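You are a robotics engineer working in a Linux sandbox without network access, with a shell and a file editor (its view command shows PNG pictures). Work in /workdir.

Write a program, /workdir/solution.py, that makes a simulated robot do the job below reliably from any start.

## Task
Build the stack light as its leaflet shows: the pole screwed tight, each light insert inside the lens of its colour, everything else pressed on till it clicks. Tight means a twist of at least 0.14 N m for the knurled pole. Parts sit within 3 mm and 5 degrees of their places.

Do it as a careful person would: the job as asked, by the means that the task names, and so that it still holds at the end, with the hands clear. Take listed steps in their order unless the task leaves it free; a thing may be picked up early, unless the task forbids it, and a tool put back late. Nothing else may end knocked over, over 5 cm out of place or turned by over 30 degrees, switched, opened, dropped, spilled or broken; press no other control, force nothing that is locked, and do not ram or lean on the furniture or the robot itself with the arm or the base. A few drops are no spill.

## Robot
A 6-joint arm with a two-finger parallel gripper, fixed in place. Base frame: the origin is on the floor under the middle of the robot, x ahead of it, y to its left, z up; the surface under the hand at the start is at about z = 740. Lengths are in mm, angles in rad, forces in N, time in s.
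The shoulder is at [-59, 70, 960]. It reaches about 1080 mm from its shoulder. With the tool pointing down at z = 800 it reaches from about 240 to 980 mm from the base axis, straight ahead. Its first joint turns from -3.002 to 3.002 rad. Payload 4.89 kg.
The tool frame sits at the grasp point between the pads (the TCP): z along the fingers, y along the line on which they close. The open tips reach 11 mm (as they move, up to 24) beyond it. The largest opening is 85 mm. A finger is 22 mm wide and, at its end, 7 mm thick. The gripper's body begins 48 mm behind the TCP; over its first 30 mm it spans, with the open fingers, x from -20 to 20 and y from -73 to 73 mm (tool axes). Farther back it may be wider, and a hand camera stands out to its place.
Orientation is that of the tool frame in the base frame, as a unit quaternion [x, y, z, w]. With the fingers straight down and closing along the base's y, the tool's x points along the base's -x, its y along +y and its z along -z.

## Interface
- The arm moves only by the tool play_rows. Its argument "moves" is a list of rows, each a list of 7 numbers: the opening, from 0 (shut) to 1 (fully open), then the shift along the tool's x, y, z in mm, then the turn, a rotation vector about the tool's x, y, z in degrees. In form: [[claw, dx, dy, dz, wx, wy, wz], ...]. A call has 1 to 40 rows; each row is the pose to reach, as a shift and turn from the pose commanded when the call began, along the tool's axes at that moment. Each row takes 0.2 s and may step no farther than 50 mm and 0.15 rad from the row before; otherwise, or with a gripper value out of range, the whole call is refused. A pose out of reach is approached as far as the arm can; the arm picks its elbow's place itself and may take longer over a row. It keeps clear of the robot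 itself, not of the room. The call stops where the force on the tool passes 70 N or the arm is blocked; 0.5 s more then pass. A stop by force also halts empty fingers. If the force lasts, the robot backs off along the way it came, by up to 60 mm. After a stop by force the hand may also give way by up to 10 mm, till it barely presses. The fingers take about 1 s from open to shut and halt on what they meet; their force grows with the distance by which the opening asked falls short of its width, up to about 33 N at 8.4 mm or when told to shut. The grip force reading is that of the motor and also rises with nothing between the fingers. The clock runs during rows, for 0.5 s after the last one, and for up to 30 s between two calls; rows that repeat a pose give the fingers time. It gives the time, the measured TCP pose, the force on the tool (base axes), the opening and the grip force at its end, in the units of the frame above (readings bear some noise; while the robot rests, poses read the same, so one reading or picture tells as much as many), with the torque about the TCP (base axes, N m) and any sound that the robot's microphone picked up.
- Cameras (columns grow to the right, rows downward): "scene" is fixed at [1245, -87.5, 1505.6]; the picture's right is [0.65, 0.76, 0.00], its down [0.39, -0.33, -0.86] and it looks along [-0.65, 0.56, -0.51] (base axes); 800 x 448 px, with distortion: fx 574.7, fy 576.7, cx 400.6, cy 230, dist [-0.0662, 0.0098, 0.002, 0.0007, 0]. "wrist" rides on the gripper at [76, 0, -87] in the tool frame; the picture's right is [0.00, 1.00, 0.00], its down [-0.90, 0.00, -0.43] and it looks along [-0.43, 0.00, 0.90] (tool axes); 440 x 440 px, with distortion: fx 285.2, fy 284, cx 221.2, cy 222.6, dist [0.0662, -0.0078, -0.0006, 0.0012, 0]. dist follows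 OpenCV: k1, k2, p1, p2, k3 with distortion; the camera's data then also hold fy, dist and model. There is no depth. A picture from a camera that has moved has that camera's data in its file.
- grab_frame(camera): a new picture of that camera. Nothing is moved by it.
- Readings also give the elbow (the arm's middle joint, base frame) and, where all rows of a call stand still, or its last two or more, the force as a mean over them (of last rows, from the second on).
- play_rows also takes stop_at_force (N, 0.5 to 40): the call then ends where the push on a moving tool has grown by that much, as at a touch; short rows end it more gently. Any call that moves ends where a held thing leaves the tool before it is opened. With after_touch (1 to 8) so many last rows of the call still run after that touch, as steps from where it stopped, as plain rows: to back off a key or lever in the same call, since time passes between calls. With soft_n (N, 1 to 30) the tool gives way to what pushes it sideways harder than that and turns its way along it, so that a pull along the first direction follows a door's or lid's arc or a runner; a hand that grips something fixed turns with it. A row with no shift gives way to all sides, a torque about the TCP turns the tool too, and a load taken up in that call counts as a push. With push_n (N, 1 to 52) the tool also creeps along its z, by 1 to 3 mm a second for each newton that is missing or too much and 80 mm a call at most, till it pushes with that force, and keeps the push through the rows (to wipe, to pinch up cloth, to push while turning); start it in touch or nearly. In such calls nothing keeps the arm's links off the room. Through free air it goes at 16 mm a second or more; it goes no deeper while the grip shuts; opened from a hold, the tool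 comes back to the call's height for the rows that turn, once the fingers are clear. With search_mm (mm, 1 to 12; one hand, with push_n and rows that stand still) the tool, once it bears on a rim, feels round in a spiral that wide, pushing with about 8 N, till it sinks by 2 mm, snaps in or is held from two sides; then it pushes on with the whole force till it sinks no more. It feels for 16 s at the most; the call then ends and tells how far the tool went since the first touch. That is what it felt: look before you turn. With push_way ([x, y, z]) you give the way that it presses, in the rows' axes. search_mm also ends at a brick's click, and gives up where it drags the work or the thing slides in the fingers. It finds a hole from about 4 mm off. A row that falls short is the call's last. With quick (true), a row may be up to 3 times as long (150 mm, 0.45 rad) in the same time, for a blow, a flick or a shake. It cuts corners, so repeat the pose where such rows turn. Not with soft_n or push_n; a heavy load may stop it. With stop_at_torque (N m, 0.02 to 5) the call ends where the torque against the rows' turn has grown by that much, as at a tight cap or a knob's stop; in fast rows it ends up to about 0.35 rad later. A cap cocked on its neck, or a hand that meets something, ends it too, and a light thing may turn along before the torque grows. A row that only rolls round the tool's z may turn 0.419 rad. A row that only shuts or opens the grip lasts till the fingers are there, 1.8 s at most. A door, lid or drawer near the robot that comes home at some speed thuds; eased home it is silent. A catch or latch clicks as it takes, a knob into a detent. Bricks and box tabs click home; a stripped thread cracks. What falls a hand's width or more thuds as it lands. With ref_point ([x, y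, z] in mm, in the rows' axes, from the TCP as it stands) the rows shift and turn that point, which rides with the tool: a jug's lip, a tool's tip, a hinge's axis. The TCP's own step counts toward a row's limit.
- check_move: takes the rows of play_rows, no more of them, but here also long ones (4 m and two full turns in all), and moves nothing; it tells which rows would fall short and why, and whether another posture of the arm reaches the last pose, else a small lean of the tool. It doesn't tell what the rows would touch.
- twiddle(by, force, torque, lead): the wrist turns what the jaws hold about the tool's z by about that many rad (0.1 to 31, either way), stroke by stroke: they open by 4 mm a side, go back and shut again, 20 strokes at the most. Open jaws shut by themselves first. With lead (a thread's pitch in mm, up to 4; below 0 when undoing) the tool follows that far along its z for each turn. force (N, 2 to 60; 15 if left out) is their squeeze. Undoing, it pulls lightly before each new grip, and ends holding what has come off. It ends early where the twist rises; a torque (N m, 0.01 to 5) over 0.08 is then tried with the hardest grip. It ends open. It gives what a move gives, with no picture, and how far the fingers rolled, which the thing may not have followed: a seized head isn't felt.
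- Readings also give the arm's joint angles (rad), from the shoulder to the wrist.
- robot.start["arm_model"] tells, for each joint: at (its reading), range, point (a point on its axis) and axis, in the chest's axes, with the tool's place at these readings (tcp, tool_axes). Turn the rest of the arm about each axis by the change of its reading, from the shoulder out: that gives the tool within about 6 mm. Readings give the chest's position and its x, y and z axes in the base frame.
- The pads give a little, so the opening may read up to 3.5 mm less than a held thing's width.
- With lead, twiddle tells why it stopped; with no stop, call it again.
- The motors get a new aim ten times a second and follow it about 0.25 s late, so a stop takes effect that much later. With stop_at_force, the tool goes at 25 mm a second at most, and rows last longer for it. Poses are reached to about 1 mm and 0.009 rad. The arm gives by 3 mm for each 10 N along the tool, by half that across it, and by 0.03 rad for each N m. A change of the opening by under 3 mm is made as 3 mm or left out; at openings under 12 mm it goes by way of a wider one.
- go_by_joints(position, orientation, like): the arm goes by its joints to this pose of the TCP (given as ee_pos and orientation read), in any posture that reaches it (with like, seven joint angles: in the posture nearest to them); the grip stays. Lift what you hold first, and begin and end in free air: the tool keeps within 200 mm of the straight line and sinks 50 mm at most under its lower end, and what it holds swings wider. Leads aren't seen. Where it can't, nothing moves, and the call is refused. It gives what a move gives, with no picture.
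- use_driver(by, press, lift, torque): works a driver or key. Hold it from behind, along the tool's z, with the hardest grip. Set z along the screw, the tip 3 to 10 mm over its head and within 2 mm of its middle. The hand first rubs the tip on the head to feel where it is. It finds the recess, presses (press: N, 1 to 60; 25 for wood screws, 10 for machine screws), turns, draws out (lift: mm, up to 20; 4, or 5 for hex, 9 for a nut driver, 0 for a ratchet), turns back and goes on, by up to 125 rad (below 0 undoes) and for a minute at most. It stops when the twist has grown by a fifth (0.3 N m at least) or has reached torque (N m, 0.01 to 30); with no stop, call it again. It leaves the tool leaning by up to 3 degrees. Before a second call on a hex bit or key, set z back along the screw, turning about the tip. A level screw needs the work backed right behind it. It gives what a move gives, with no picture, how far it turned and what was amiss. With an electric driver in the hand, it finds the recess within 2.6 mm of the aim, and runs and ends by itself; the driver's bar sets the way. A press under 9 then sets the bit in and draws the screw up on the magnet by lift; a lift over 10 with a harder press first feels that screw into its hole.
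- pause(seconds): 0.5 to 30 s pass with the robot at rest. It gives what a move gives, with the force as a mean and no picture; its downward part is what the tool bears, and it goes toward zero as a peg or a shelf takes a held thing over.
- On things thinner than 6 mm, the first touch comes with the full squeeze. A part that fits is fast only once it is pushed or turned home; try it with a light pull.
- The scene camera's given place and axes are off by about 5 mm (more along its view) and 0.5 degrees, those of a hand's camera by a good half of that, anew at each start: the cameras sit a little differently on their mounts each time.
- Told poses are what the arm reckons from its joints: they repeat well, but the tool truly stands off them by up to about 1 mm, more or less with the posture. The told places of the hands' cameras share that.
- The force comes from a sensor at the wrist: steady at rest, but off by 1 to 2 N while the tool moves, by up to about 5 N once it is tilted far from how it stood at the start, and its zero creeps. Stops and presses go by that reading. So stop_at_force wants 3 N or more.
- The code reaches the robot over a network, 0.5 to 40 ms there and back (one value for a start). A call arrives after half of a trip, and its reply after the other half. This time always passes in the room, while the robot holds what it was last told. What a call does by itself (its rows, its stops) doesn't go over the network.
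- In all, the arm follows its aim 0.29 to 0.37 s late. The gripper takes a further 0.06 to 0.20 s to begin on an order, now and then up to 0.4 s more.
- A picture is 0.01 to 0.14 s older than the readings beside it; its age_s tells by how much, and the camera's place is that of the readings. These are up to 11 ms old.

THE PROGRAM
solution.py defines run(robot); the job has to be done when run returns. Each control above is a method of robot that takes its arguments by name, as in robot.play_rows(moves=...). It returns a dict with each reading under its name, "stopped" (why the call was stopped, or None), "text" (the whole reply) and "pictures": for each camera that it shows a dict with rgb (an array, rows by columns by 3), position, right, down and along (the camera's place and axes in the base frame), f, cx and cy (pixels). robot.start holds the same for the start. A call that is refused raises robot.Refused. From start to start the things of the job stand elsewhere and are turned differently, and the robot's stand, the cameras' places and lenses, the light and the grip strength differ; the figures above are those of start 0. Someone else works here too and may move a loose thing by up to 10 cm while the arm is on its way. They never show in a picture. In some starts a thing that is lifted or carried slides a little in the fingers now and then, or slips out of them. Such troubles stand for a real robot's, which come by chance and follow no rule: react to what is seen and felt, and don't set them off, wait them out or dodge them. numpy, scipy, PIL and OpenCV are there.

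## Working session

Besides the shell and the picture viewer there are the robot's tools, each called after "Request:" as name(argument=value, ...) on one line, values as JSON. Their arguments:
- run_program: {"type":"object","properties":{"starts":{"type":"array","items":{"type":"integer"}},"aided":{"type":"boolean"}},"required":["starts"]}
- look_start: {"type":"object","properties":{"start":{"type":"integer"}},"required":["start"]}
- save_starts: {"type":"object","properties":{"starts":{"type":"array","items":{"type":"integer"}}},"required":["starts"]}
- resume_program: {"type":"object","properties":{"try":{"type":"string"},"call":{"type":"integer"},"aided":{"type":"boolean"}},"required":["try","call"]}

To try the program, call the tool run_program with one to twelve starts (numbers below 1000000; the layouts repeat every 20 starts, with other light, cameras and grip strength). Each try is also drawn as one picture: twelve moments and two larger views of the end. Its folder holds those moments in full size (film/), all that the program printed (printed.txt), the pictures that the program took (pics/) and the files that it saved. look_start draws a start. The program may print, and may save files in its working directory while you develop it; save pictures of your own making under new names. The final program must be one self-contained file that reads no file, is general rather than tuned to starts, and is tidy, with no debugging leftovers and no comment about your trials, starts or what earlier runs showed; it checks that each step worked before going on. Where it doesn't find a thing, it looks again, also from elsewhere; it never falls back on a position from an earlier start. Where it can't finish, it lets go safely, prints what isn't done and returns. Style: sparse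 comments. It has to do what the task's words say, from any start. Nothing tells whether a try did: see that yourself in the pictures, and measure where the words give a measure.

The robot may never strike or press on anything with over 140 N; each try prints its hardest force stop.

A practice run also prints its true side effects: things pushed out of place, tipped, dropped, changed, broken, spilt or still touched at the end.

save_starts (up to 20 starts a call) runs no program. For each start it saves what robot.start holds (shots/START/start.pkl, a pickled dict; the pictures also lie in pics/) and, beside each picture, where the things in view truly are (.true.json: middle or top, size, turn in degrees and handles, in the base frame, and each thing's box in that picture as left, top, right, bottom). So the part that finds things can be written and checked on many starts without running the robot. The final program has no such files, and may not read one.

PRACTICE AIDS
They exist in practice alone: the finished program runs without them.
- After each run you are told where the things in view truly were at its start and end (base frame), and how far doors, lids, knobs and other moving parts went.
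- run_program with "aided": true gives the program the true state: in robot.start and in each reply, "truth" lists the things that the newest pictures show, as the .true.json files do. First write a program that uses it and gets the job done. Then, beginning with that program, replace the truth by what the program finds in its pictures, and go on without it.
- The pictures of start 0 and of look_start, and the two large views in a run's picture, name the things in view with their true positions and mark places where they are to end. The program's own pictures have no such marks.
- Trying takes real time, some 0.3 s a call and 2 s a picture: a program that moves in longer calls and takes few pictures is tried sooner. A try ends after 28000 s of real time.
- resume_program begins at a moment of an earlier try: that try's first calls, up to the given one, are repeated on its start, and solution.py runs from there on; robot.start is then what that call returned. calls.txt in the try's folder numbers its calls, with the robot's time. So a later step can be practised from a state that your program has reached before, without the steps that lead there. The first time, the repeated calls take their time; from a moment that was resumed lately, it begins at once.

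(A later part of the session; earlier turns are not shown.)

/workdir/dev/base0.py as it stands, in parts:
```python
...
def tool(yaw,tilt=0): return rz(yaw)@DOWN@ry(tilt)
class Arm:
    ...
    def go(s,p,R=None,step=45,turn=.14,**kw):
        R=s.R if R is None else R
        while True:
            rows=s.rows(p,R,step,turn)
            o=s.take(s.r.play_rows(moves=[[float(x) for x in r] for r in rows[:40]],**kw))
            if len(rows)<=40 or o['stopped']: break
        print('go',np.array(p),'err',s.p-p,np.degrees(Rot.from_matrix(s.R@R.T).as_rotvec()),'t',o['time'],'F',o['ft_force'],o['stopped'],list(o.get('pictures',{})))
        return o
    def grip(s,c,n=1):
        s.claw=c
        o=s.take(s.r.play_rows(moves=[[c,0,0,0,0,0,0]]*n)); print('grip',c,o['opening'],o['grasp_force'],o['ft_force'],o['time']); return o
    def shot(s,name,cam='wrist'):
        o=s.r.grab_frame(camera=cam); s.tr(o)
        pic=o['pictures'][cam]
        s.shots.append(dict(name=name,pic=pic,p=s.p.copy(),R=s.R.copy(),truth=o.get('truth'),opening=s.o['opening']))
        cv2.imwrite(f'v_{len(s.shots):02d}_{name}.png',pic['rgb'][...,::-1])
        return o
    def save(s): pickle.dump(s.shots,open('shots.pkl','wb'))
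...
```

Request:
run_program(starts=[0], aided=true)

```text
start 0: the program ran to its end; ended at 43 s after 38 calls; force stops 0; side effects: none; picture: runs/002_start0/film.png
truly, at the start (base frame, mm): knurled pole middle [760.0, 685.0, 754.0], turned 10.0 degrees; black terminal base middle [266.0, 656.0, 761.0], turned 46.0 degrees; green light insert middle [340.0, 556.0, 749.0], turned -8.0 degrees; green lens middle [394.0, 740.0, 766.0], turned -91.0 degrees; orange light insert middle [595.0, 667.0, 749.0], turned -85.0 degrees; orange lens middle [140.0, 553.0, 766.0], turned 113.0 degrees; red light insert middle [493.0, 646.0, 749.0], turned 48.0 degrees; red lens middle [470.0, 773.0, 766.0], turned 62.0 degrees; black top cover middle [411.0, 483.0, 748.0], turned 98.0 degrees; black thumb nut middle [62.0, 595.0, 747.0], turned -90.0 degrees; brass cup holder middle [0.0, 565.0, 763.0], turned -90.0 degrees; brass cup holder middle [0.0, 620.0, 763.0], turned -90.0 degrees; red suction cup middle [10.0, 675.0, 755.0], turned -90.0 degrees; brass cup holder middle [-60.0, 565.0, 763.0], turned -90.0 degrees; brass cup holder middle [-60.0, 620.0, 763.0], turned -90.0 degrees; red suction cup middle [-55.0, 675.0, 755.0], turned -90.0 degrees
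truly, at the end (base frame, mm): knurled pole middle [760.0, 685.0, 754.0], turned 10.0 degrees; black terminal base middle [266.0, 656.0, 761.0], turned 46.0 degrees; green light insert middle [340.0, 556.0, 749.0], turned -8.0 degrees; green lens middle [394.0, 740.0, 766.0], turned -91.0 degrees; orange light insert middle [595.0, 667.0, 749.0], turned -85.0 degrees; orange lens middle [140.0, 553.0, 766.0], turned 113.0 degrees; red light insert middle [493.0, 646.0, 749.0], turned 48.0 degrees; red lens middle [470.0, 773.0, 766.0], turned 62.0 degrees; black top cover middle [411.0, 483.0, 748.0], turned 98.0 degrees; stack light leaflet middle [420.0, 934.0, 873.0], turned 0.0 degrees
 'truth', 'pictures'])
taken
dict_keys(['stopped', 'text', 'taken', 'truth', 'pictures'])
go [412. 625. 830.] err [0.  0.3 0.7] [0. 0. 0.] t 3.0 F [-0.1, -0.6, -0.8] None []
go [412. 625. 830.] err [-0.1  0.  -1. ] [ 0.    0.16 -0.12] t 6.0 F [0.3, 0.1, -0.7] None []
go [412. 625. 900.] err [ 0.  -0.4  0.2] [ 0.11 -0.46  0.11] t 9.1 F [-0.4, -0.6, -0.6] None []
go [760. 685. 900.] err [-88.1 -15.8  -0.5] [ 0.   -0.23  0.11] t 11.3 F [-0.2, -0.9, -0.5] None []
go [795. 685. 809.] err [-120.4  -15.6   87.6] [ 0.11 -0.34  0.11] t 12.2 F [-0.4, -0.4, -0.5] None []
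go [795. 685. 900.] err [-118.5  -16.5   -3.6] [ 0.23 -0.46  0.11] t 13.1 F [-0.3, -0.7, -0.4] None []
go [595. 667. 900.] err [-0.8  0.4  0.4] [0.34 0.23 0.11] t 14.3 F [0.1, 0.0, 0.5] None []
go [630. 667. 793.] err [ 1.5 -0.8 -0.6] [-0.11  0.    0.11] t 15.5 F [0.1, -0.5, -0.2] None []
go [630. 667. 900.] err [-1.   0.7  0.4] [-0.11 -0.11 -0.46] t 16.8 F [0.2, -0.8, -0.6] None []
go [340. 556. 900.] err [ 0.1 -1.1  0. ] [ 0.11 -0.34  0.  ] t 18.9 F [-0.1, -0.2, -0.1] None []
go [375. 556. 793.] err [-0.1  0.7 -0.2] [0.   0.57 0.11] t 20.1 F [-0.4, -0.8, -0.4] None []
go [375. 556. 900.] err [-0.7 -0.9 -0.3] [ 0.11 -0.11  0.  ] t 21.4 F [0.3, -0.9, -0.6] None []
go [266. 656. 900.] err [-0.3  0.6 -0.2] [ 0.   -0.11  0.  ] t 23.0 F [0.0, -0.7, 0.1] None []
go [301. 656. 817.] err [ 0.7 -1.  -0.5] [0.   0.11 0.  ] t 24.2 F [-0.1, -0.4, -0.3] None []
go [301. 656. 900.] err [-0.7  0.7  0.6] [ 0.11 -0.11  0.  ] t 25.3 F [-0.5, -1.1, -0.2] None []
go [140. 553. 900.] err [ 0.  -0.4  0.5] [ 0.   -0.11  0.  ] t 27.1 F [0.2, -0.6, -0.9] None []
go [175. 553. 827.] err [ 0.3 -0.2 -0.1] [-0.23  0.23  0.  ] t 28.1 F [-0.2, -0.5, 0.1] None []
go [175. 553. 900.] err [-0.5  0.2  0.1] [-0.11  0.    0.  ] t 29.2 F [0.4, -0.4, -1.1] None []
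go [411. 483. 900.] err [ 0.  -0.1  0. ] [-0.11  0.11  0.  ] t 31.2 F [0.1, -0.6, -0.8] None []
go [446. 483. 792.] err [0.8 0.2 0. ] [ 0.23 -0.11  0.  ] t 32.4 F [0.2, -0.7, 0.1] None []
go [446. 483. 900.] err [-0.6  0.1 -0.1] [ 0.11 -0.11  0.  ] t 33.7 F [-0.2, -1.0, -0.4] None []
go [440 560 950] err [0.5 0.6 0.3] [-0.16 -0.16  0.21] t 36.8 F [0.1, -0.3, -0.7] None []
go [ 439.86  686.39 1006.47] err [-0.16 -0.09  0.13] [-0.35  0.07 -0.19] t 38.4 F [-0.3, 1.7, 0.7] None []
go [359.95 818.84 971.33] err [ 1.75 -0.24  0.87] [0.52 0.18 0.02] t 40.8 F [-0.5, 1.5, 1.1] None []
go [499.95 818.84 971.33] err [-1.05  0.66  0.27] [-0.23 -0.1   0.1 ] t 43.1 F [0.0, 1.7, 1.4] None []
```

```bash
cd /workdir; ls runs/002_start0 runs/002_start0/pics | head -80; head -c 3500 runs/002_start0/printed.txt | tail -c 1200; cat > dev/mont.py <<'EOF'
import sys,cv2,numpy as np
out=sys.argv[1]; cols=int(sys.argv[2]); sc=float(sys.argv[3]); fs=sys.argv[4:]
ims=[]
for f in fs:
    im=cv2.imread(f); im=cv2.resize(im,None,fx=sc,fy=sc,interpolation=cv2.INTER_CUBIC if sc>1 else cv2.INTER_AREA)
    cv2.putText(im,f.split('/')[-1][:30],(4,14),0,.45,(0,255,255),1); ims.append(im)
h=max(i.shape[0] for i in ims); w=max(i.shape[1] for i in ims)
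rows=(len(ims)+cols-1)//cols
W=np.zeros((rows*h,cols*w,3),np.uint8)
for k,im in enumerate(ims): W[(k//cols)*h:(k//cols)*h+im.shape[0],(k%cols)*w:(k%cols)*w+im.shape[1]]=im
cv2.imwrite(out,W)
EOF
python3 dev/mont.py view/a.png 3 1.4 runs/002_start0/v_0[1-9]*.png; python3 dev/mont.py view/b.png 3 1.5 runs/002_start0/v_1*.png
```

```text
runs/002_start0:
calls.txt
film
film.png
pics
printed.txt
shots.pkl
solution.py
v_01_foot_hi.png
v_02_foot.png
v_03_foot.png
v_04_knurled_pole.png
v_05_orange_light_insert.png
v_06_green_light_insert.png
v_07_black_terminal_base.png
v_08_orange_lens.png
v_09_black_top_cover.png
v_10_leaflet.png
v_11_leaflet.png
v_12_leaflet.png

runs/002_start0/pics:
000_scene.json
000_scene.png
000_wrist.json
000_wrist.png
002_wrist.json
002_wrist.png
004_wrist.json
004_wrist.png
007_wrist.json
007_wrist.png
012_wrist.json
012_wrist.png
016_wrist.json
016_wrist.png
021_wrist.json
021_wrist.png
026_wrist.json
026_wrist.png
031_wrist.json
031_wrist.png
035_wrist.json
035_wrist.png
040_wrist.json
040_wrist.png
043_wrist.json
043_wrist.png
045_wrist.json
045_wrist.png
0.0, 20.0, 46.0], 'yaw': -90.0, 'tilt': 0, 'foot_top_z': [740.0, 786.0]}, {'name': 'red suction cup', 'centre': [-55.0, 675.0, 755.0], 'size': [32.0, 32.0, 30.0], 'yaw': -90.0, 'tilt': 0, 'foot_top_z': [740.0, 770.0]}]
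go [412. 625. 950.] err [ 0.5 -0.2 -0.2] [-0.11  0.11  0.  ] t 1.7 F [0.1, -0.1, -0.4] None []
time: 1.7
ee_pos: [412.5, 624.8, 949.8]
orientation: [0.0, 1.0, -0.001, -0.001]
ft_force: [0.1, -0.1, -0.4]
wrist_torque: [-0.01, -0.01, 0.02]
opening: 85.1
grasp_force: 0.2
joint angles: [0.869, 0.581, 0.0, 1.309, 1.887, 1.571, 0.869]
elbow: [205.0, 182.9, 1314.8]
joints allow a turn about the tool's z of: [2.094, -3.84]
chest position: [0.0, -0.1, 959.8]
chest axes: [[1.0, -0.0001, -0.0001], [0.0001, 1.0, 0.0], [0.0001, 0.0, 1.0]]
dict_keys(['stopped', 'text', 'time', 'ee_pos', 'orientation', 'ft_force', 'wrist_torque', 'opening', 'grasp_force', 'joint angles', 'elbow', "joints allow a turn about the tool's z of", 'chest position', 'chest axes', 'truth', 'pictures'])
taken
dict_keys(['stopped', 'text', 'taken', 'truth', 'pictures'])
go [412. 625. 830.] err [0.  0.3 0.7] [0. 0. 0.] t 3.0 F [-0.1, -0.6, -0.8] None []
go [412. 625. 830.] err [-0.1  0.  -1. ] [ 0.    0.16 -0.
```

View /workdir/view/a.png

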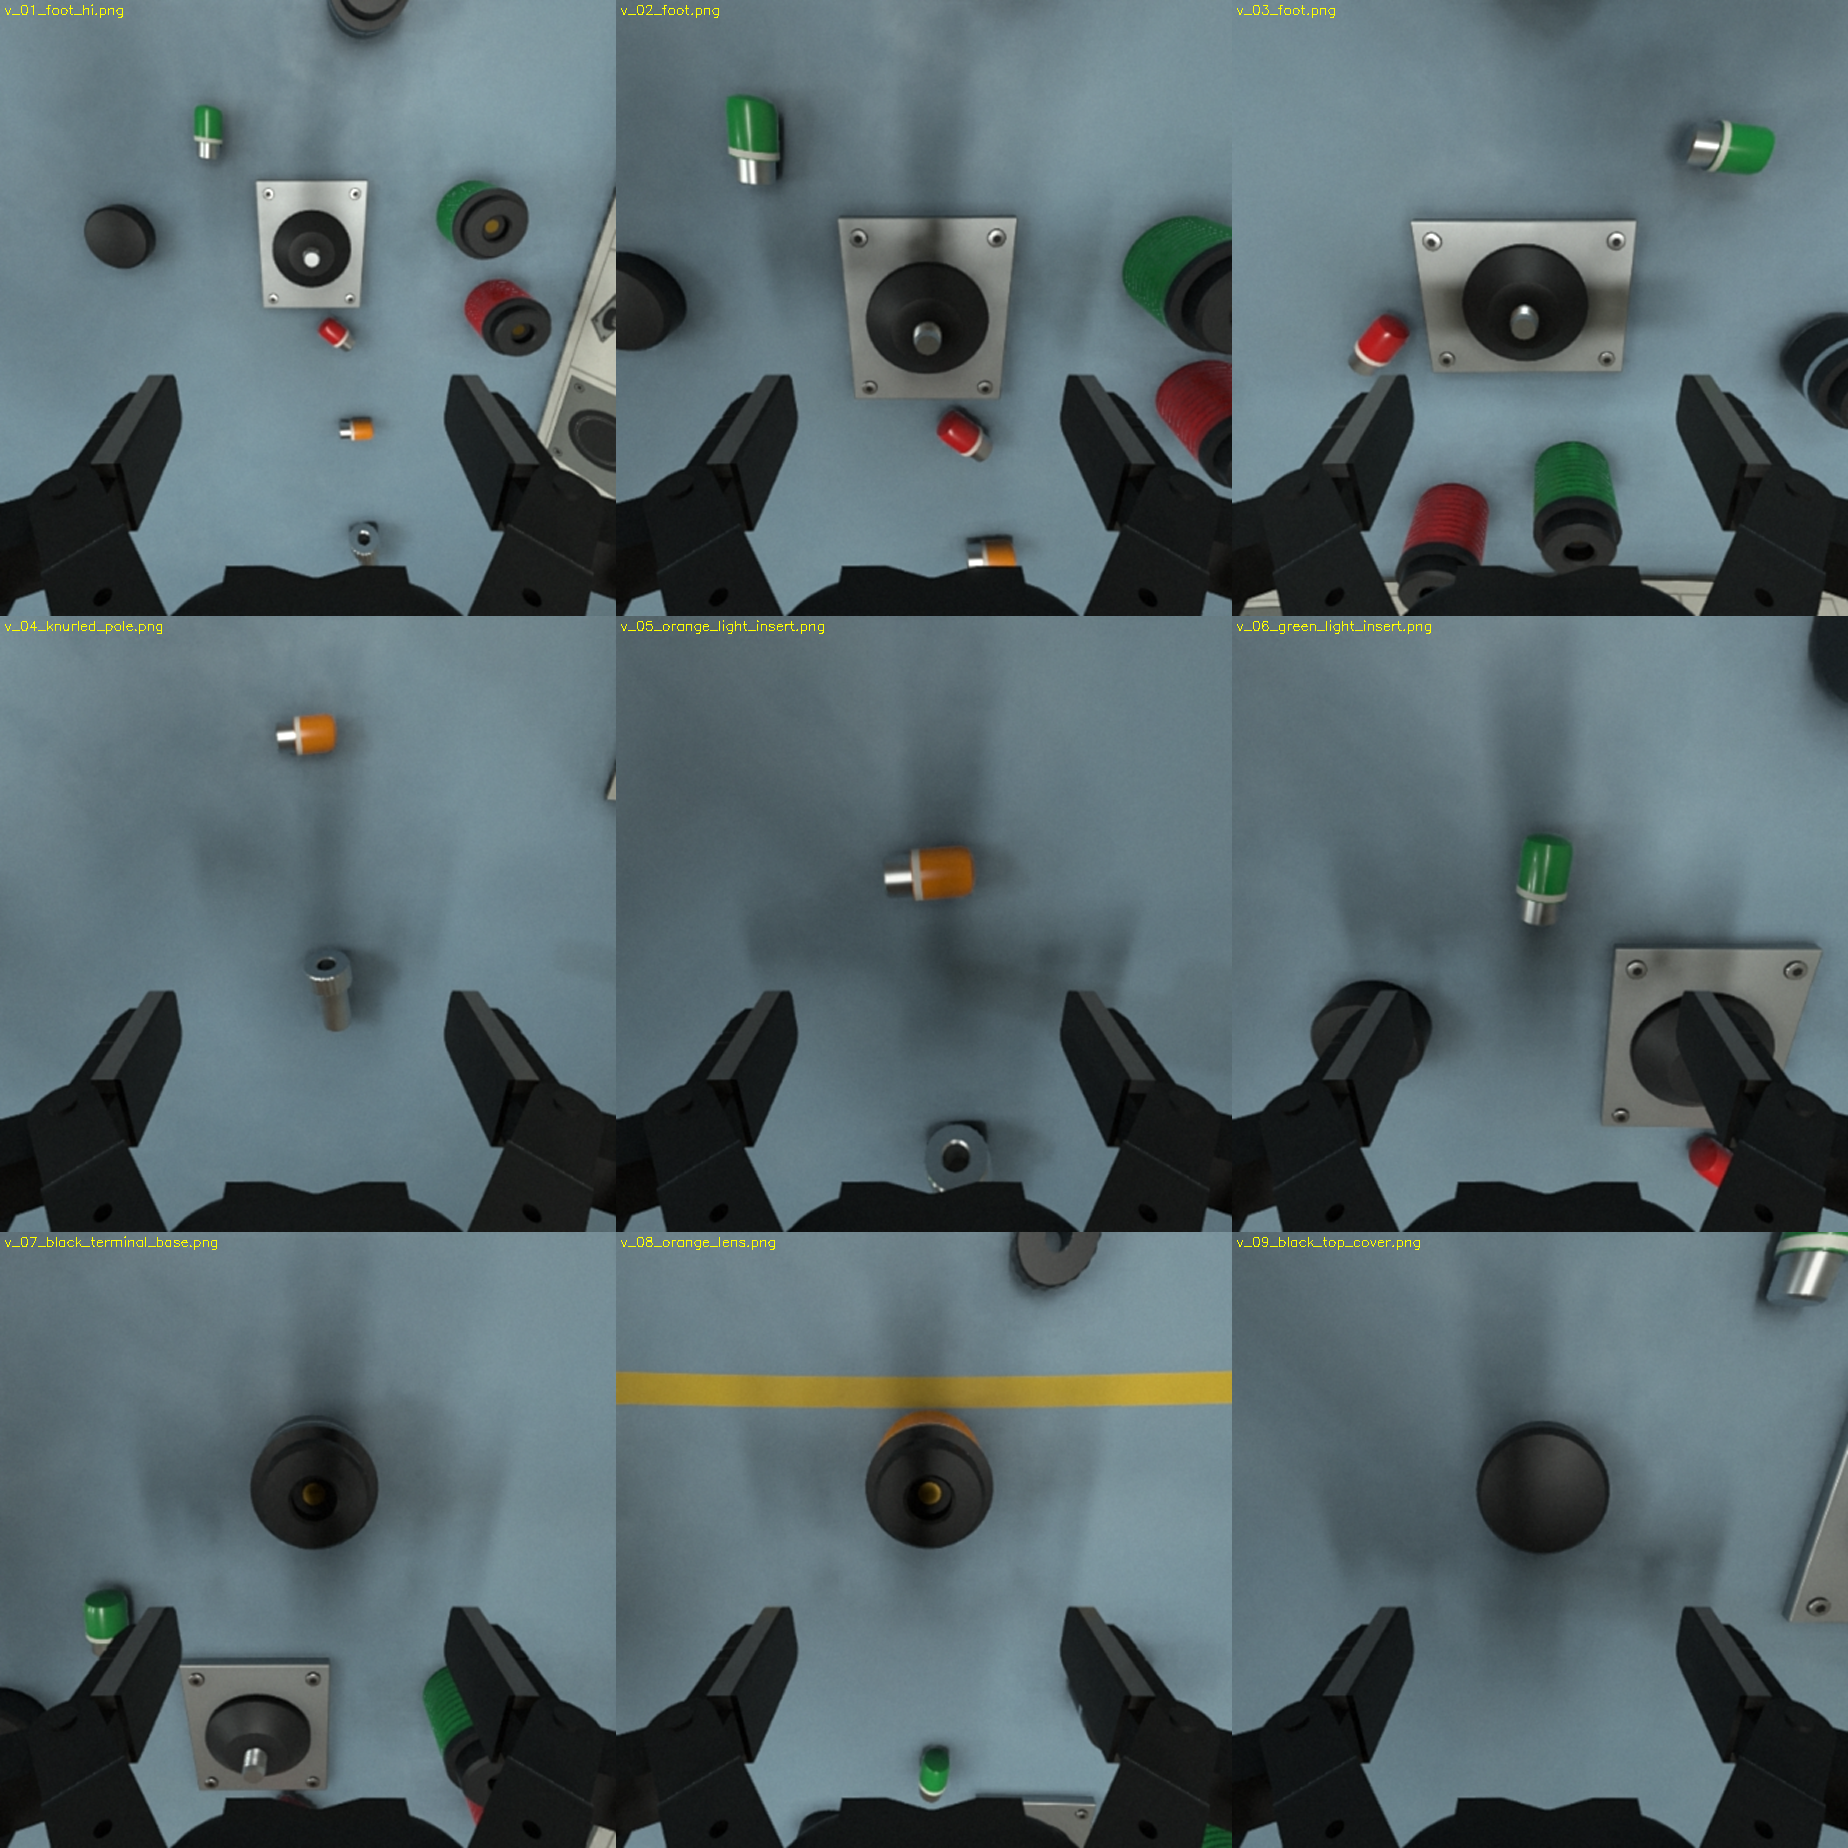

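View /workdir/view/b.png

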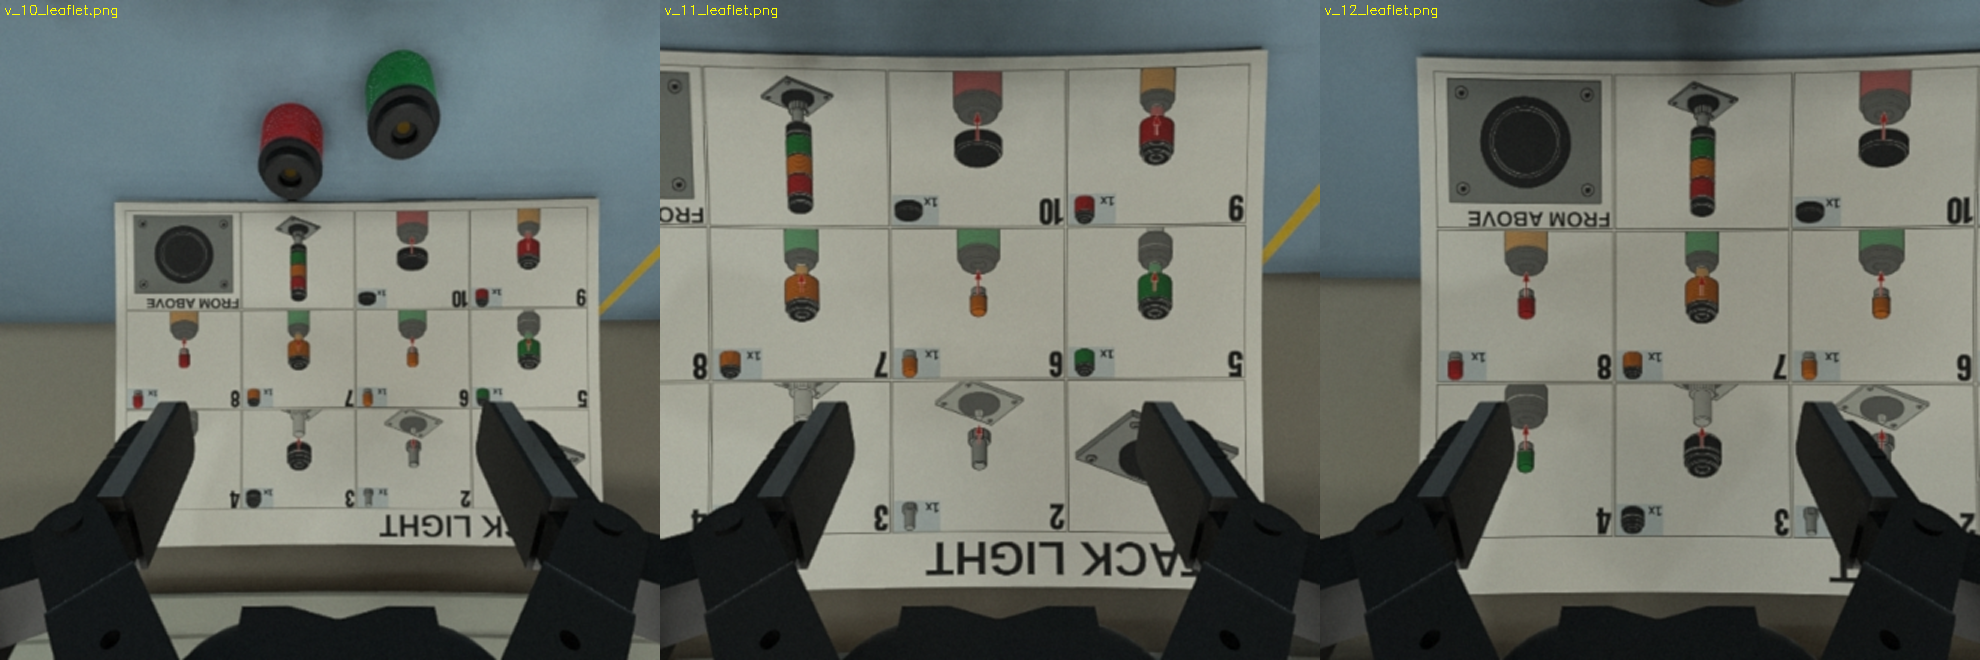

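```bash
cd /workdir && cat dev/base0.py > solution.py; cat >> solution.py <<'EOF'
def run(robot):
    a=Arm(robot)
    T=dict(a.truth)
    sc=robot.start['pictures']['scene']
    P=sc['position']+sc['along']*430+sc['down']*70
    print(P)
    a.go([400,520,1050],tool(0))
    a.go(P,tool(0)); 
    yaw0=np.arctan2(sc['along'][1],sc['along'][0])-np.pi
    for dy in (0,np.pi/2):
        a.go(P,tool(yaw0+dy)); a.shot('hand','scene')
        if dy==0:
            for c in (0.5,0.2,0.):
                a.grip(c); a.shot('hand','scene'); a.shot('fing')
            a.grip(1)
    a.go([400,520,950],tool(0))
    c=np.array(T['green lens']['centre'])
    a.go([250,400,950],tool(.8))
    for n,yaw in [('green lens',0.9),('black top cover',0.3),('black terminal base',1.6),('knurled pole',2.0)]:
        c=np.array(T[n]['centre'])
        a.go([c[0],c[1],900],tool(yaw))
        R=tool(yaw,0.7); print(R)
        a.go([c[0],c[1],900],R)
        a.go([c[0],c[1],835],R); a.shot(n.replace(' ','_'))
        a.go([c[0],c[1],900],R)
    a.save()
EOF
python3 -c "
exec(open('dev/base0.py').read()); print(tool(0,0.7))"
```

```text
[[-0.76  0.   -0.64]
 [ 0.    1.    0.  ]
 [ 0.64  0.   -0.76]]
```

```bash
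cd /workdir && sed -i 's/R=tool(yaw,0.7); print(R)/R=tool(yaw,-0.6); c=c-25*np.array([np.cos(yaw),np.sin(yaw),0])/; s/c\[1\],835\]/c[1],815]/' solution.py && tail -12 solution.py
```

```text
            a.grip(1)
    a.go([400,520,950],tool(0))
    c=np.array(T['green lens']['centre'])
    a.go([250,400,950],tool(.8))
    for n,yaw in [('green lens',0.9),('black top cover',0.3),('black terminal base',1.6),('knurled pole',2.0)]:
        c=np.array(T[n]['centre'])
        a.go([c[0],c[1],900],tool(yaw))
        R=tool(yaw,-0.6); c=c-25*np.array([np.cos(yaw),np.sin(yaw),0])
        a.go([c[0],c[1],900],R)
        a.go([c[0],c[1],815],R); a.shot(n.replace(' ','_'))
        a.go([c[0],c[1],900],R)
    a.save()
```

Request:
run_program(starts=[1], aided=true)

```text
start 1: the program ran to its end; ended at 43 s after 38 calls; force stops 0; side effects: none; picture: runs/003_start1/film.png
truly, at the start (base frame, mm): knurled pole middle [549.0, 677.0, 754.0], turned -150.0 degrees; black terminal base middle [463.0, 584.0, 761.0], turned 120.0 degrees; green light insert middle [201.0, 599.0, 749.0], turned 37.0 degrees; green lens middle [334.0, 506.0, 766.0], turned -149.0 degrees; orange light insert middle [536.0, 521.0, 749.0], turned 138.0 degrees; orange lens middle [466.0, 671.0, 766.0], turned 95.0 degrees; red light insert middle [219.0, 681.0, 749.0], turned 105.0 degrees; red lens middle [368.0, 756.0, 766.0], turned 143.0 degrees; black top cover middle [317.0, 432.0, 748.0], turned 8.0 degrees; black thumb nut middle [12.0, 595.0, 747.0], turned -90.0 degrees; brass cup holder middle [-50.0, 565.0, 763.0], turned -90.0 degrees; brass cup holder middle [-50.0, 620.0, 763.0], turned -90.0 degrees; red suction cup middle [-40.0, 675.0, 755.0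], turned -90.0 degrees; brass cup holder middle [-110.0, 565.0, 763.0], turned -90.0 degrees; brass cup holder middle [-110.0, 620.0, 763.0], turned -90.0 degrees; red suction cup middle [-105.0, 675.0, 755.0], turned -90.0 degrees
truly, at the end (base frame, mm): knurled pole middle [549.0, 677.0, 754.0], turned -150.0 degrees; black terminal base middle [463.0, 584.0, 761.0], turned 120.0 degrees; green light insert middle [201.0, 599.0, 749.0], turned 37.0 degrees; green lens middle [334.0, 506.0, 766.0], turned -149.0 degrees; orange light insert middle [536.0, 521.0, 749.0], turned 138.0 degrees; orange lens middle [466.0, 671.0, 766.0], turned 95.0 degrees; red light insert middle [219.0, 681.0, 749.0], turned 105.0 degrees; red lens middle [368.0, 756.0, 766.0], turned 143.0 degrees; black top cover middle [317.0, 432.0, 748.0], turned 8.0 degrees; stack light leaflet middle [370.0, 934.0, 873.0], turned 0.0 degrees
[ 724.12  464.66 1025.51]
go [ 400  520 1050] err [ 0.1 -0.7 -0.1] [0.   0.23 0.  ] t 1.9 F [-0.3, 0.3, 0.0] None []
go [ 724.12  464.66 1025.51] err [-0.42  0.14  1.29] [0.   0.11 0.  ] t 4.2 F [0.1, -0.1, -1.0] None []
go [ 724.12  464.66 1025.51] err [ 0.28  0.64 -0.21] [-0.13 -0.1   0.1 ] t 5.3 F [-0.4, 0.6, -0.6] None []
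grip 0.5 42.5 0.1 [0.1, 0.0, -0.4] 6.8
grip 0.2 16.4 0.1 [-0.2, 0.2, -0.7] 8.2
grip 0.0 0.0 27.3 [-0.4, 0.0, -0.5] 9.4
grip 1 85.1 0.0 [-0.4, 0.3, -0.4] 11.4
go [ 724.12  464.66 1025.51] err [-0.22  0.04  0.09] [ 0.16 -0.02  0.13] t 14.5 F [-0.4, 0.7, -0.9] None []
go [400 520 950] err [ 0.5  1.  -1.2] [-0.11 -0.23 -0.34] t 17.3 F [0.3, 0.2, 0.2] None []
go [250 400 950] err [ 0.2  0.3 -0.2] [0.21 0.09 0.06] t 19.2 F [0.5, 0.5, -0.1] None []
go [334. 506. 900.] err [ 0.3 -0.4 -0.3] [-0.36  0.21 -0.13] t 20.7 F [-0.1, -0.1, -0.2] None []
go [318.46 486.42 900.  ] err [-0.76 -0.32  0.7 ] [-0.02 -0.37 -0.03] t 22.4 F [-1.2, 0.3, 1.9] None []
go [318.46 486.42 815.  ] err [ 0.94  0.58 -0.3 ] [ 0.14  0.11 -0.04] t 23.5 F [-0.9, 0.0, 1.7] None []
go [318.46 486.42 900.  ] err [-0.56 -1.02  0.1 ] [0.21 0.23 0.05] t 24.6 F [-1.0, -0.2, 1.6] None []
go [317. 432. 900.] err [-0.1  0.8 -0.1] [ 0.07 -0.45 -0.05] t 26.7 F [-0.2, 0.4, -0.3] None []
go [293.12 424.61 900.  ] err [ 0.58 -0.51  0.3 ] [-0.13  0.24  0.24] t 28.4 F [-1.5, 0.0, 2.5] None []
go [293.12 424.61 815.  ] err [-0.52  0.29 -0.2 ] [-0.03 -0.22  0.13] t 29.4 F [-1.2, 0.3, 2.0] None []
go [293.12 424.61 900.  ] err [ 0.58 -0.51 -0.2 ] [ 0.02  0.15 -0.2 ] t 30.6 F [-1.3, -0.7, 1.7] None []
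go [463. 584. 900.] err [-0.3  0.2 -0.2] [-0.25  0.24  0.11] t 33.5 F [0.3, -0.4, -0.6] None []
go [463.73 559.01 900.  ] err [-0.63  0.19  0.  ] [ 0.09 -0.42 -0.02] t 35.2 F [-0.5, 0.0, 0.5] None []
go [463.73 559.01 815.  ] err [0.87 0.29 0.1 ] [ 0.18  0.19 -0.09] t 36.3 F [-0.8, -0.4, 0.2] None []
go [463.73 559.01 900.  ] err [-0.63 -0.11  0.1 ] [ 0.18  0.19 -0.09] t 37.4 F [-0.1, -0.1, 0.4] None []
go [549. 677. 900.] err [ 0.   0.3 -0.3] [-0.35  0.09  0.32] t 39.3 F [0.0, 0.1, -0.2] None []
go [559.4  654.27 900.  ] err [-0.3  -0.07  0.2 ] [-0.06 -0.31 -0.16] t 41.0 F [0.0, -0.8, 0.1] None []
go [559.4  654.27 815.  ] err [-0.    0.53 -0.5 ] [ 0.16  0.24 -0.1 ] t 42.1 F [0.2, -0.4, -0.6] None []
go [559.4  654.27 900.  ] err [ 0.1  -0.17  0.4 ] [ 0.17 -0.07  0.08] t 43.3 F [0.8, -1.1, -0.3] None []
```

```bash
cd /workdir; ls runs/003_start1/v_*; python3 - <<'EOF'
import cv2,glob,numpy as np
fs=sorted(glob.glob('runs/003_start1/v_*hand*'))
ims=[cv2.imread(f)[0:448,200:620] for f in [fs[0],fs[2],fs[4]]]
im=np.hstack(ims); im=(255*(im/255.)**0.6).astype(np.uint8)
cv2.imwrite('view/a.png',cv2.resize(im,None,fx=1.5,fy=1.5,interpolation=cv2.INTER_CUBIC))
fs=sorted(glob.glob('runs/003_start1/v_*'))[-4:]
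ims=[cv2.imread(f)[100:340,100:340] for f in fs]
im=np.vstack([np.hstack(ims[:2]),np.hstack(ims[2:])]); im=(255*(im/255.)**0.6).astype(np.uint8)
cv2.imwrite('view/b.png',cv2.resize(im,None,fx=2.6,fy=2.6,interpolation=cv2.INTER_CUBIC))
EOF
```

```text
runs/003_start1/v_01_hand.png
runs/003_start1/v_02_hand.png
runs/003_start1/v_03_fing.png
runs/003_start1/v_04_hand.png
runs/003_start1/v_05_fing.png
runs/003_start1/v_06_hand.png
runs/003_start1/v_07_fing.png
runs/003_start1/v_08_hand.png
runs/003_start1/v_09_green_lens.png
runs/003_start1/v_10_black_top_cover.png
runs/003_start1/v_11_black_terminal_base.png
runs/003_start1/v_12_knurled_pole.png
```

View /workdir/view/a.png

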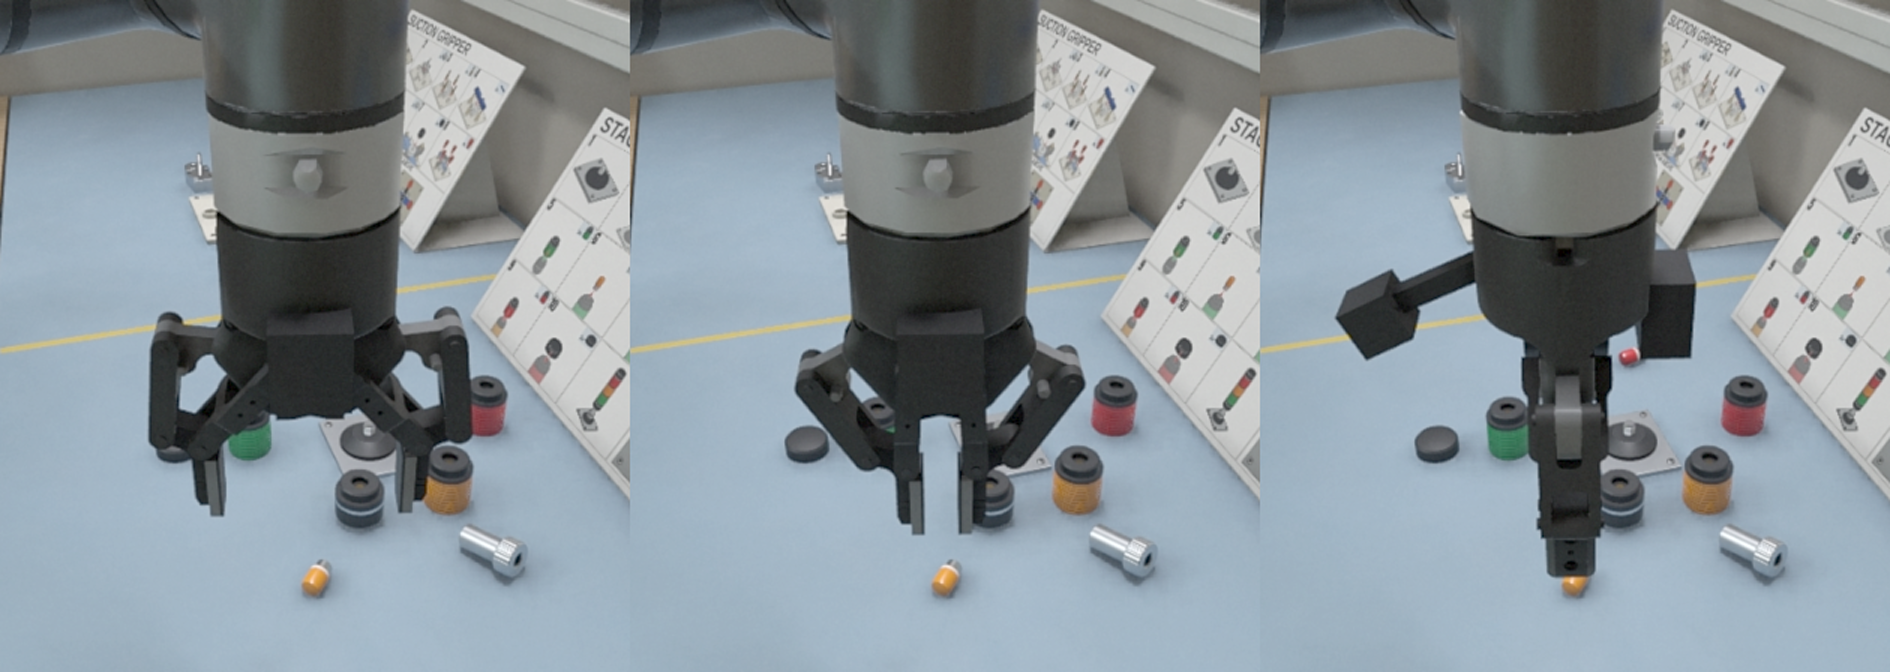

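View /workdir/view/b.png

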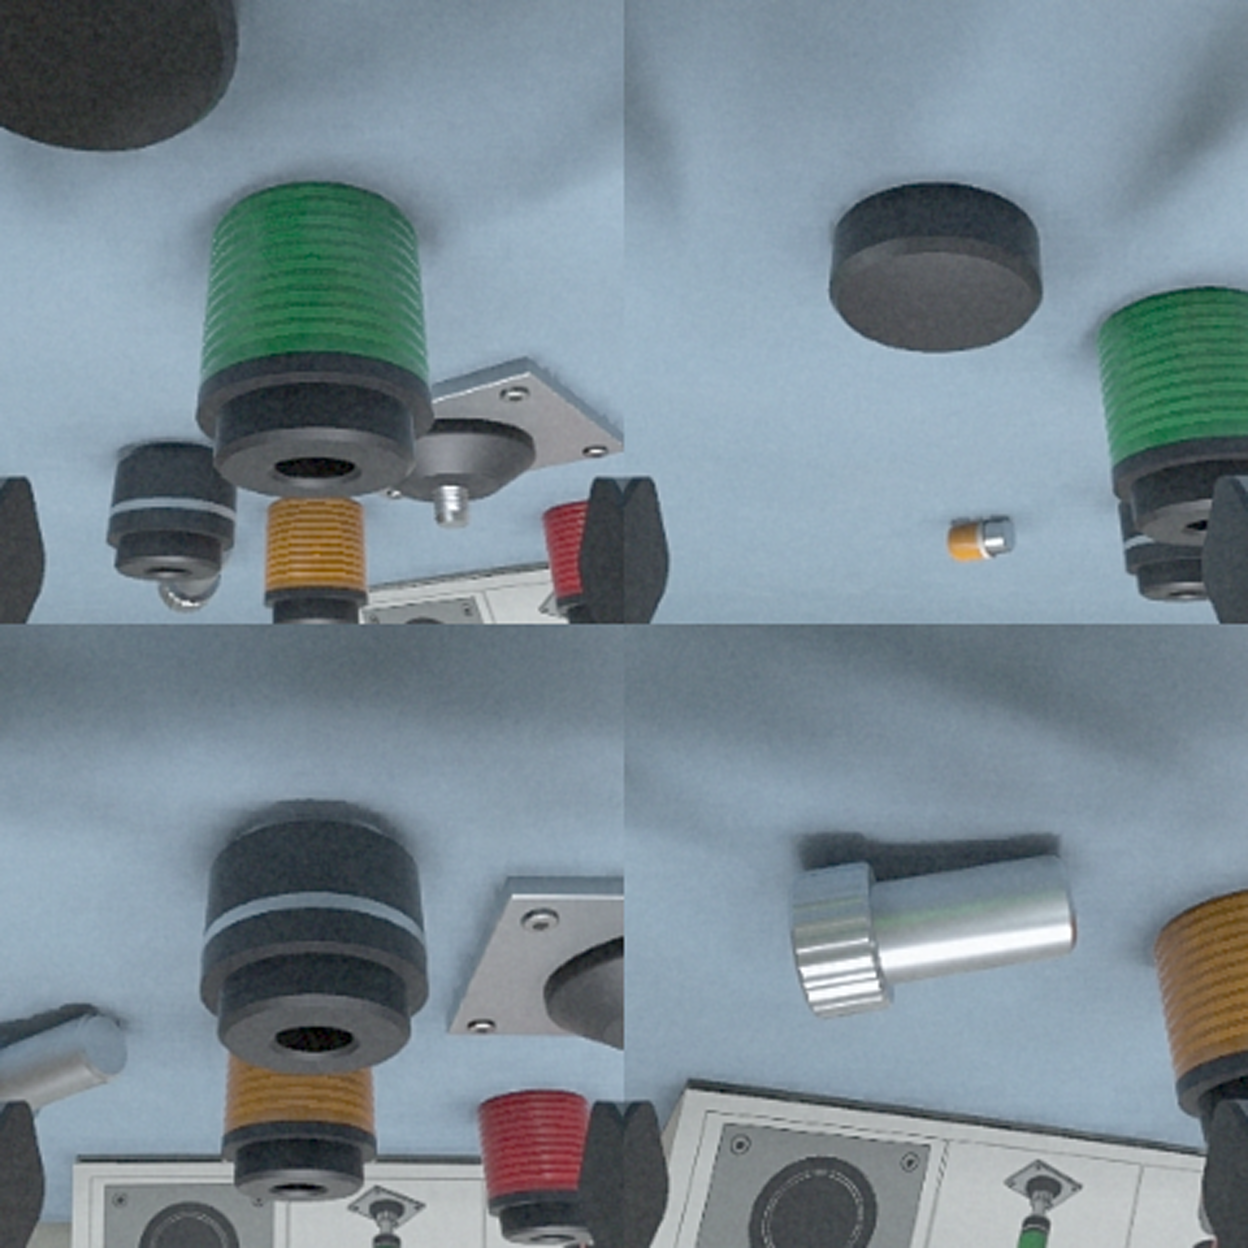

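```bash
cd /workdir; cat > dev/cam0.py <<'EOF'
import numpy as np, cv2, pickle
from scipy.spatial.transform import Rotation as Rot
from scipy.optimize import least_squares
np.set_printoptions(suppress=True, precision=2, linewidth=200)
class Cam:
    def __init__(s,pic):
        s.pos=np.array(pic['position'],float); M=np.array([pic['right'],pic['down'],pic['along']],float).T
        u,_,vt=np.linalg.svd(M); s.R=u@vt
        s.K=np.array([[pic['f'],0,pic['cx']],[0,pic['fy'],pic['cy']],[0,0,1]]); s.d=np.array(pic['dist'],float); s.rgb=pic['rgb']
    def proj(s,P):
        c=(np.atleast_2d(P)-s.pos)@s.R
        return cv2.projectPoints(c.reshape(-1,1,3),np.zeros(3),np.zeros(3),s.K,s.d)[0][:,0]
    def ray(s,uv):
        n=cv2.undistortPoints(np.array(uv,float).reshape(-1,1,2),s.K,s.d)[:,0]
        return np.c_[n,np.ones(len(n))]@s.R.T
    def plane(s,uv,p0,n):
        r=s.ray(uv); t=((np.array(p0)-s.pos)@n)/(r@n); return s.pos+r*t[:,None]
EOF
python3 - <<'EOF'
exec(open('dev/cam0.py').read())
S=pickle.load(open('runs/003_start1/shots.pkl','rb'))
s=S[7]; c=Cam(s['pic'])
def px(x,y,k): return ((x-630*k)/1.5+200-.17,y/1.5-.17)
for name,pts,yoff in [('box',[(1642,357),(1692,357),(1694,285),(1650,285)],16),('boxfar',[(1692,252)],-16),('cam',[(1372,359),(1417,338),(1391,292),(1343,314),(1393,270)],12),('tip',[(1547,575),(1595,575),(1540,520),(1602,520)],49),('body',[(1478,290),(1650,290),(1463,110),(1658,110)],0)]:
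    ny=s['R'][:,1]; sg=np.sign((c.pos-s['p'])@ny)
    P=c.plane([px(*p,2) for p in pts],s['p']+ny*sg*yoff,ny); print(name,((P-s['p'])@s['R']).round(0).tolist())
s=S[0]; c=Cam(s['pic']); nx=s['R'][:,0]; sg=np.sign((c.pos-s['p'])@nx)
for k,s,pts in [(0,S[0],[(150,345),(150,435),(196,500),(225,515),(398,512),(470,435),(465,335)]),(1,S[3],[(797,385),(830,440),(860,468),(895,478),(900,525),(924,533),(960,533),(1083,385),(1020,462)])]:
    P=c.plane([px(*p,k) for p in pts],s['p']+nx*sg*11,nx); print(s['opening'],((P-s['p'])@s['R']).round(0).tolist())
S=pickle.load(open('runs/002_start0/shots.pkl','rb'))
ims=[]
for s in S[1:3]:
    im=s['pic']['rgb'][135:295,120:300,::-1]; ims.append(cv2.resize((255*(im/255.)**.7).astype(np.uint8),None,fx=5,fy=5,interpolation=cv2.INTER_CUBIC))
cv2.imwrite('view/a.png',np.hstack(ims))
for i in range(20):
    d=pickle.load(open(f'shots/{i}/start.pkl','rb')); w=d['pictures']['wrist']
    R=Rot.from_quat(d['orientation']).as_matrix(); cc=Cam(w)
    if i<6: print(w['f'],w['fy'],w['cx'],w['cy'],w['dist'],(cc.pos-d['ee_pos'])@R,np.degrees(Rot.from_matrix(R.T@cc.R).as_euler('xyz')))
EOF
```

```text
box [[-35.0, -16.0, -86.0], [-57.0, -16.0, -86.0], [-55.0, -16.0, -121.0], [-37.0, -16.0, -121.0]]
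boxfar [[-58.0, 16.0, -121.0]]
cam [[83.0, -12.0, -83.0], [62.0, -12.0, -94.0], [71.0, -12.0, -116.0], [92.0, -12.0, -106.0], [69.0, -12.0, -127.0]]
tip [[7.0, -49.0, 11.0], [-15.0, -49.0, 11.0], [9.0, -49.0, -23.0], [-18.0, -49.0, -23.0]]
body [[36.0, 0.0, -111.0], [-39.0, -0.0, -110.0], [37.0, 0.0, -189.0], [-38.0, -0.0, -189.0]]
85.1 [[-11.0, -66.0, -90.0], [-11.0, -71.0, -41.0], [-11.0, -52.0, -1.0], [-11.0, -38.0, 9.0], [-11.0, 47.0, 7.0], [-11.0, 78.0, -41.0], [-11.0, 70.0, -95.0]]
16.4 [[-11.0, -61.0, -69.0], [-11.0, -48.0, -38.0], [-11.0, -35.0, -21.0], [-11.0, -18.0, -15.0], [-11.0, -16.0, 16.0], [-11.0, -4.0, 21.0], [-11.0, 14.0, 21.0], [-11.0, 67.0, -69.0], [-11.0, 41.0, -25.0]]
285.2 284.0 221.2 222.6 [ 0.07 -0.01 -0.    0.    0.  ] [ 77.2  -0.4 -85.9] [-25.52  -0.08  90.01]
285.2 284.0 221.2 222.6 [ 0.07 -0.01 -0.    0.    0.  ] [ 76.9  -0.3 -86.2] [-25.52  -0.04  90.  ]
285.2 284.0 221.2 222.6 [ 0.07 -0.01 -0.    0.    0.  ] [ 76.   -0.5 -86.3] [-25.42  -0.07  89.99]
285.2 284.0 221.2 222.6 [ 0.07 -0.01 -0.    0.    0.  ] [ 77.2   0.4 -85.9] [-25.46  -0.01  90.  ]
285.2 284.0 221.2 222.6 [ 0.07 -0.01 -0.    0.    0.  ] [ 77.27   0.37 -85.85] [-25.54  -0.04  89.99]
285.2 284.0 221.2 222.6 [ 0.07 -0.01 -0.    0.    0.  ] [ 76.27   0.62 -86.05] [-25.49   0.01  89.94]
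```

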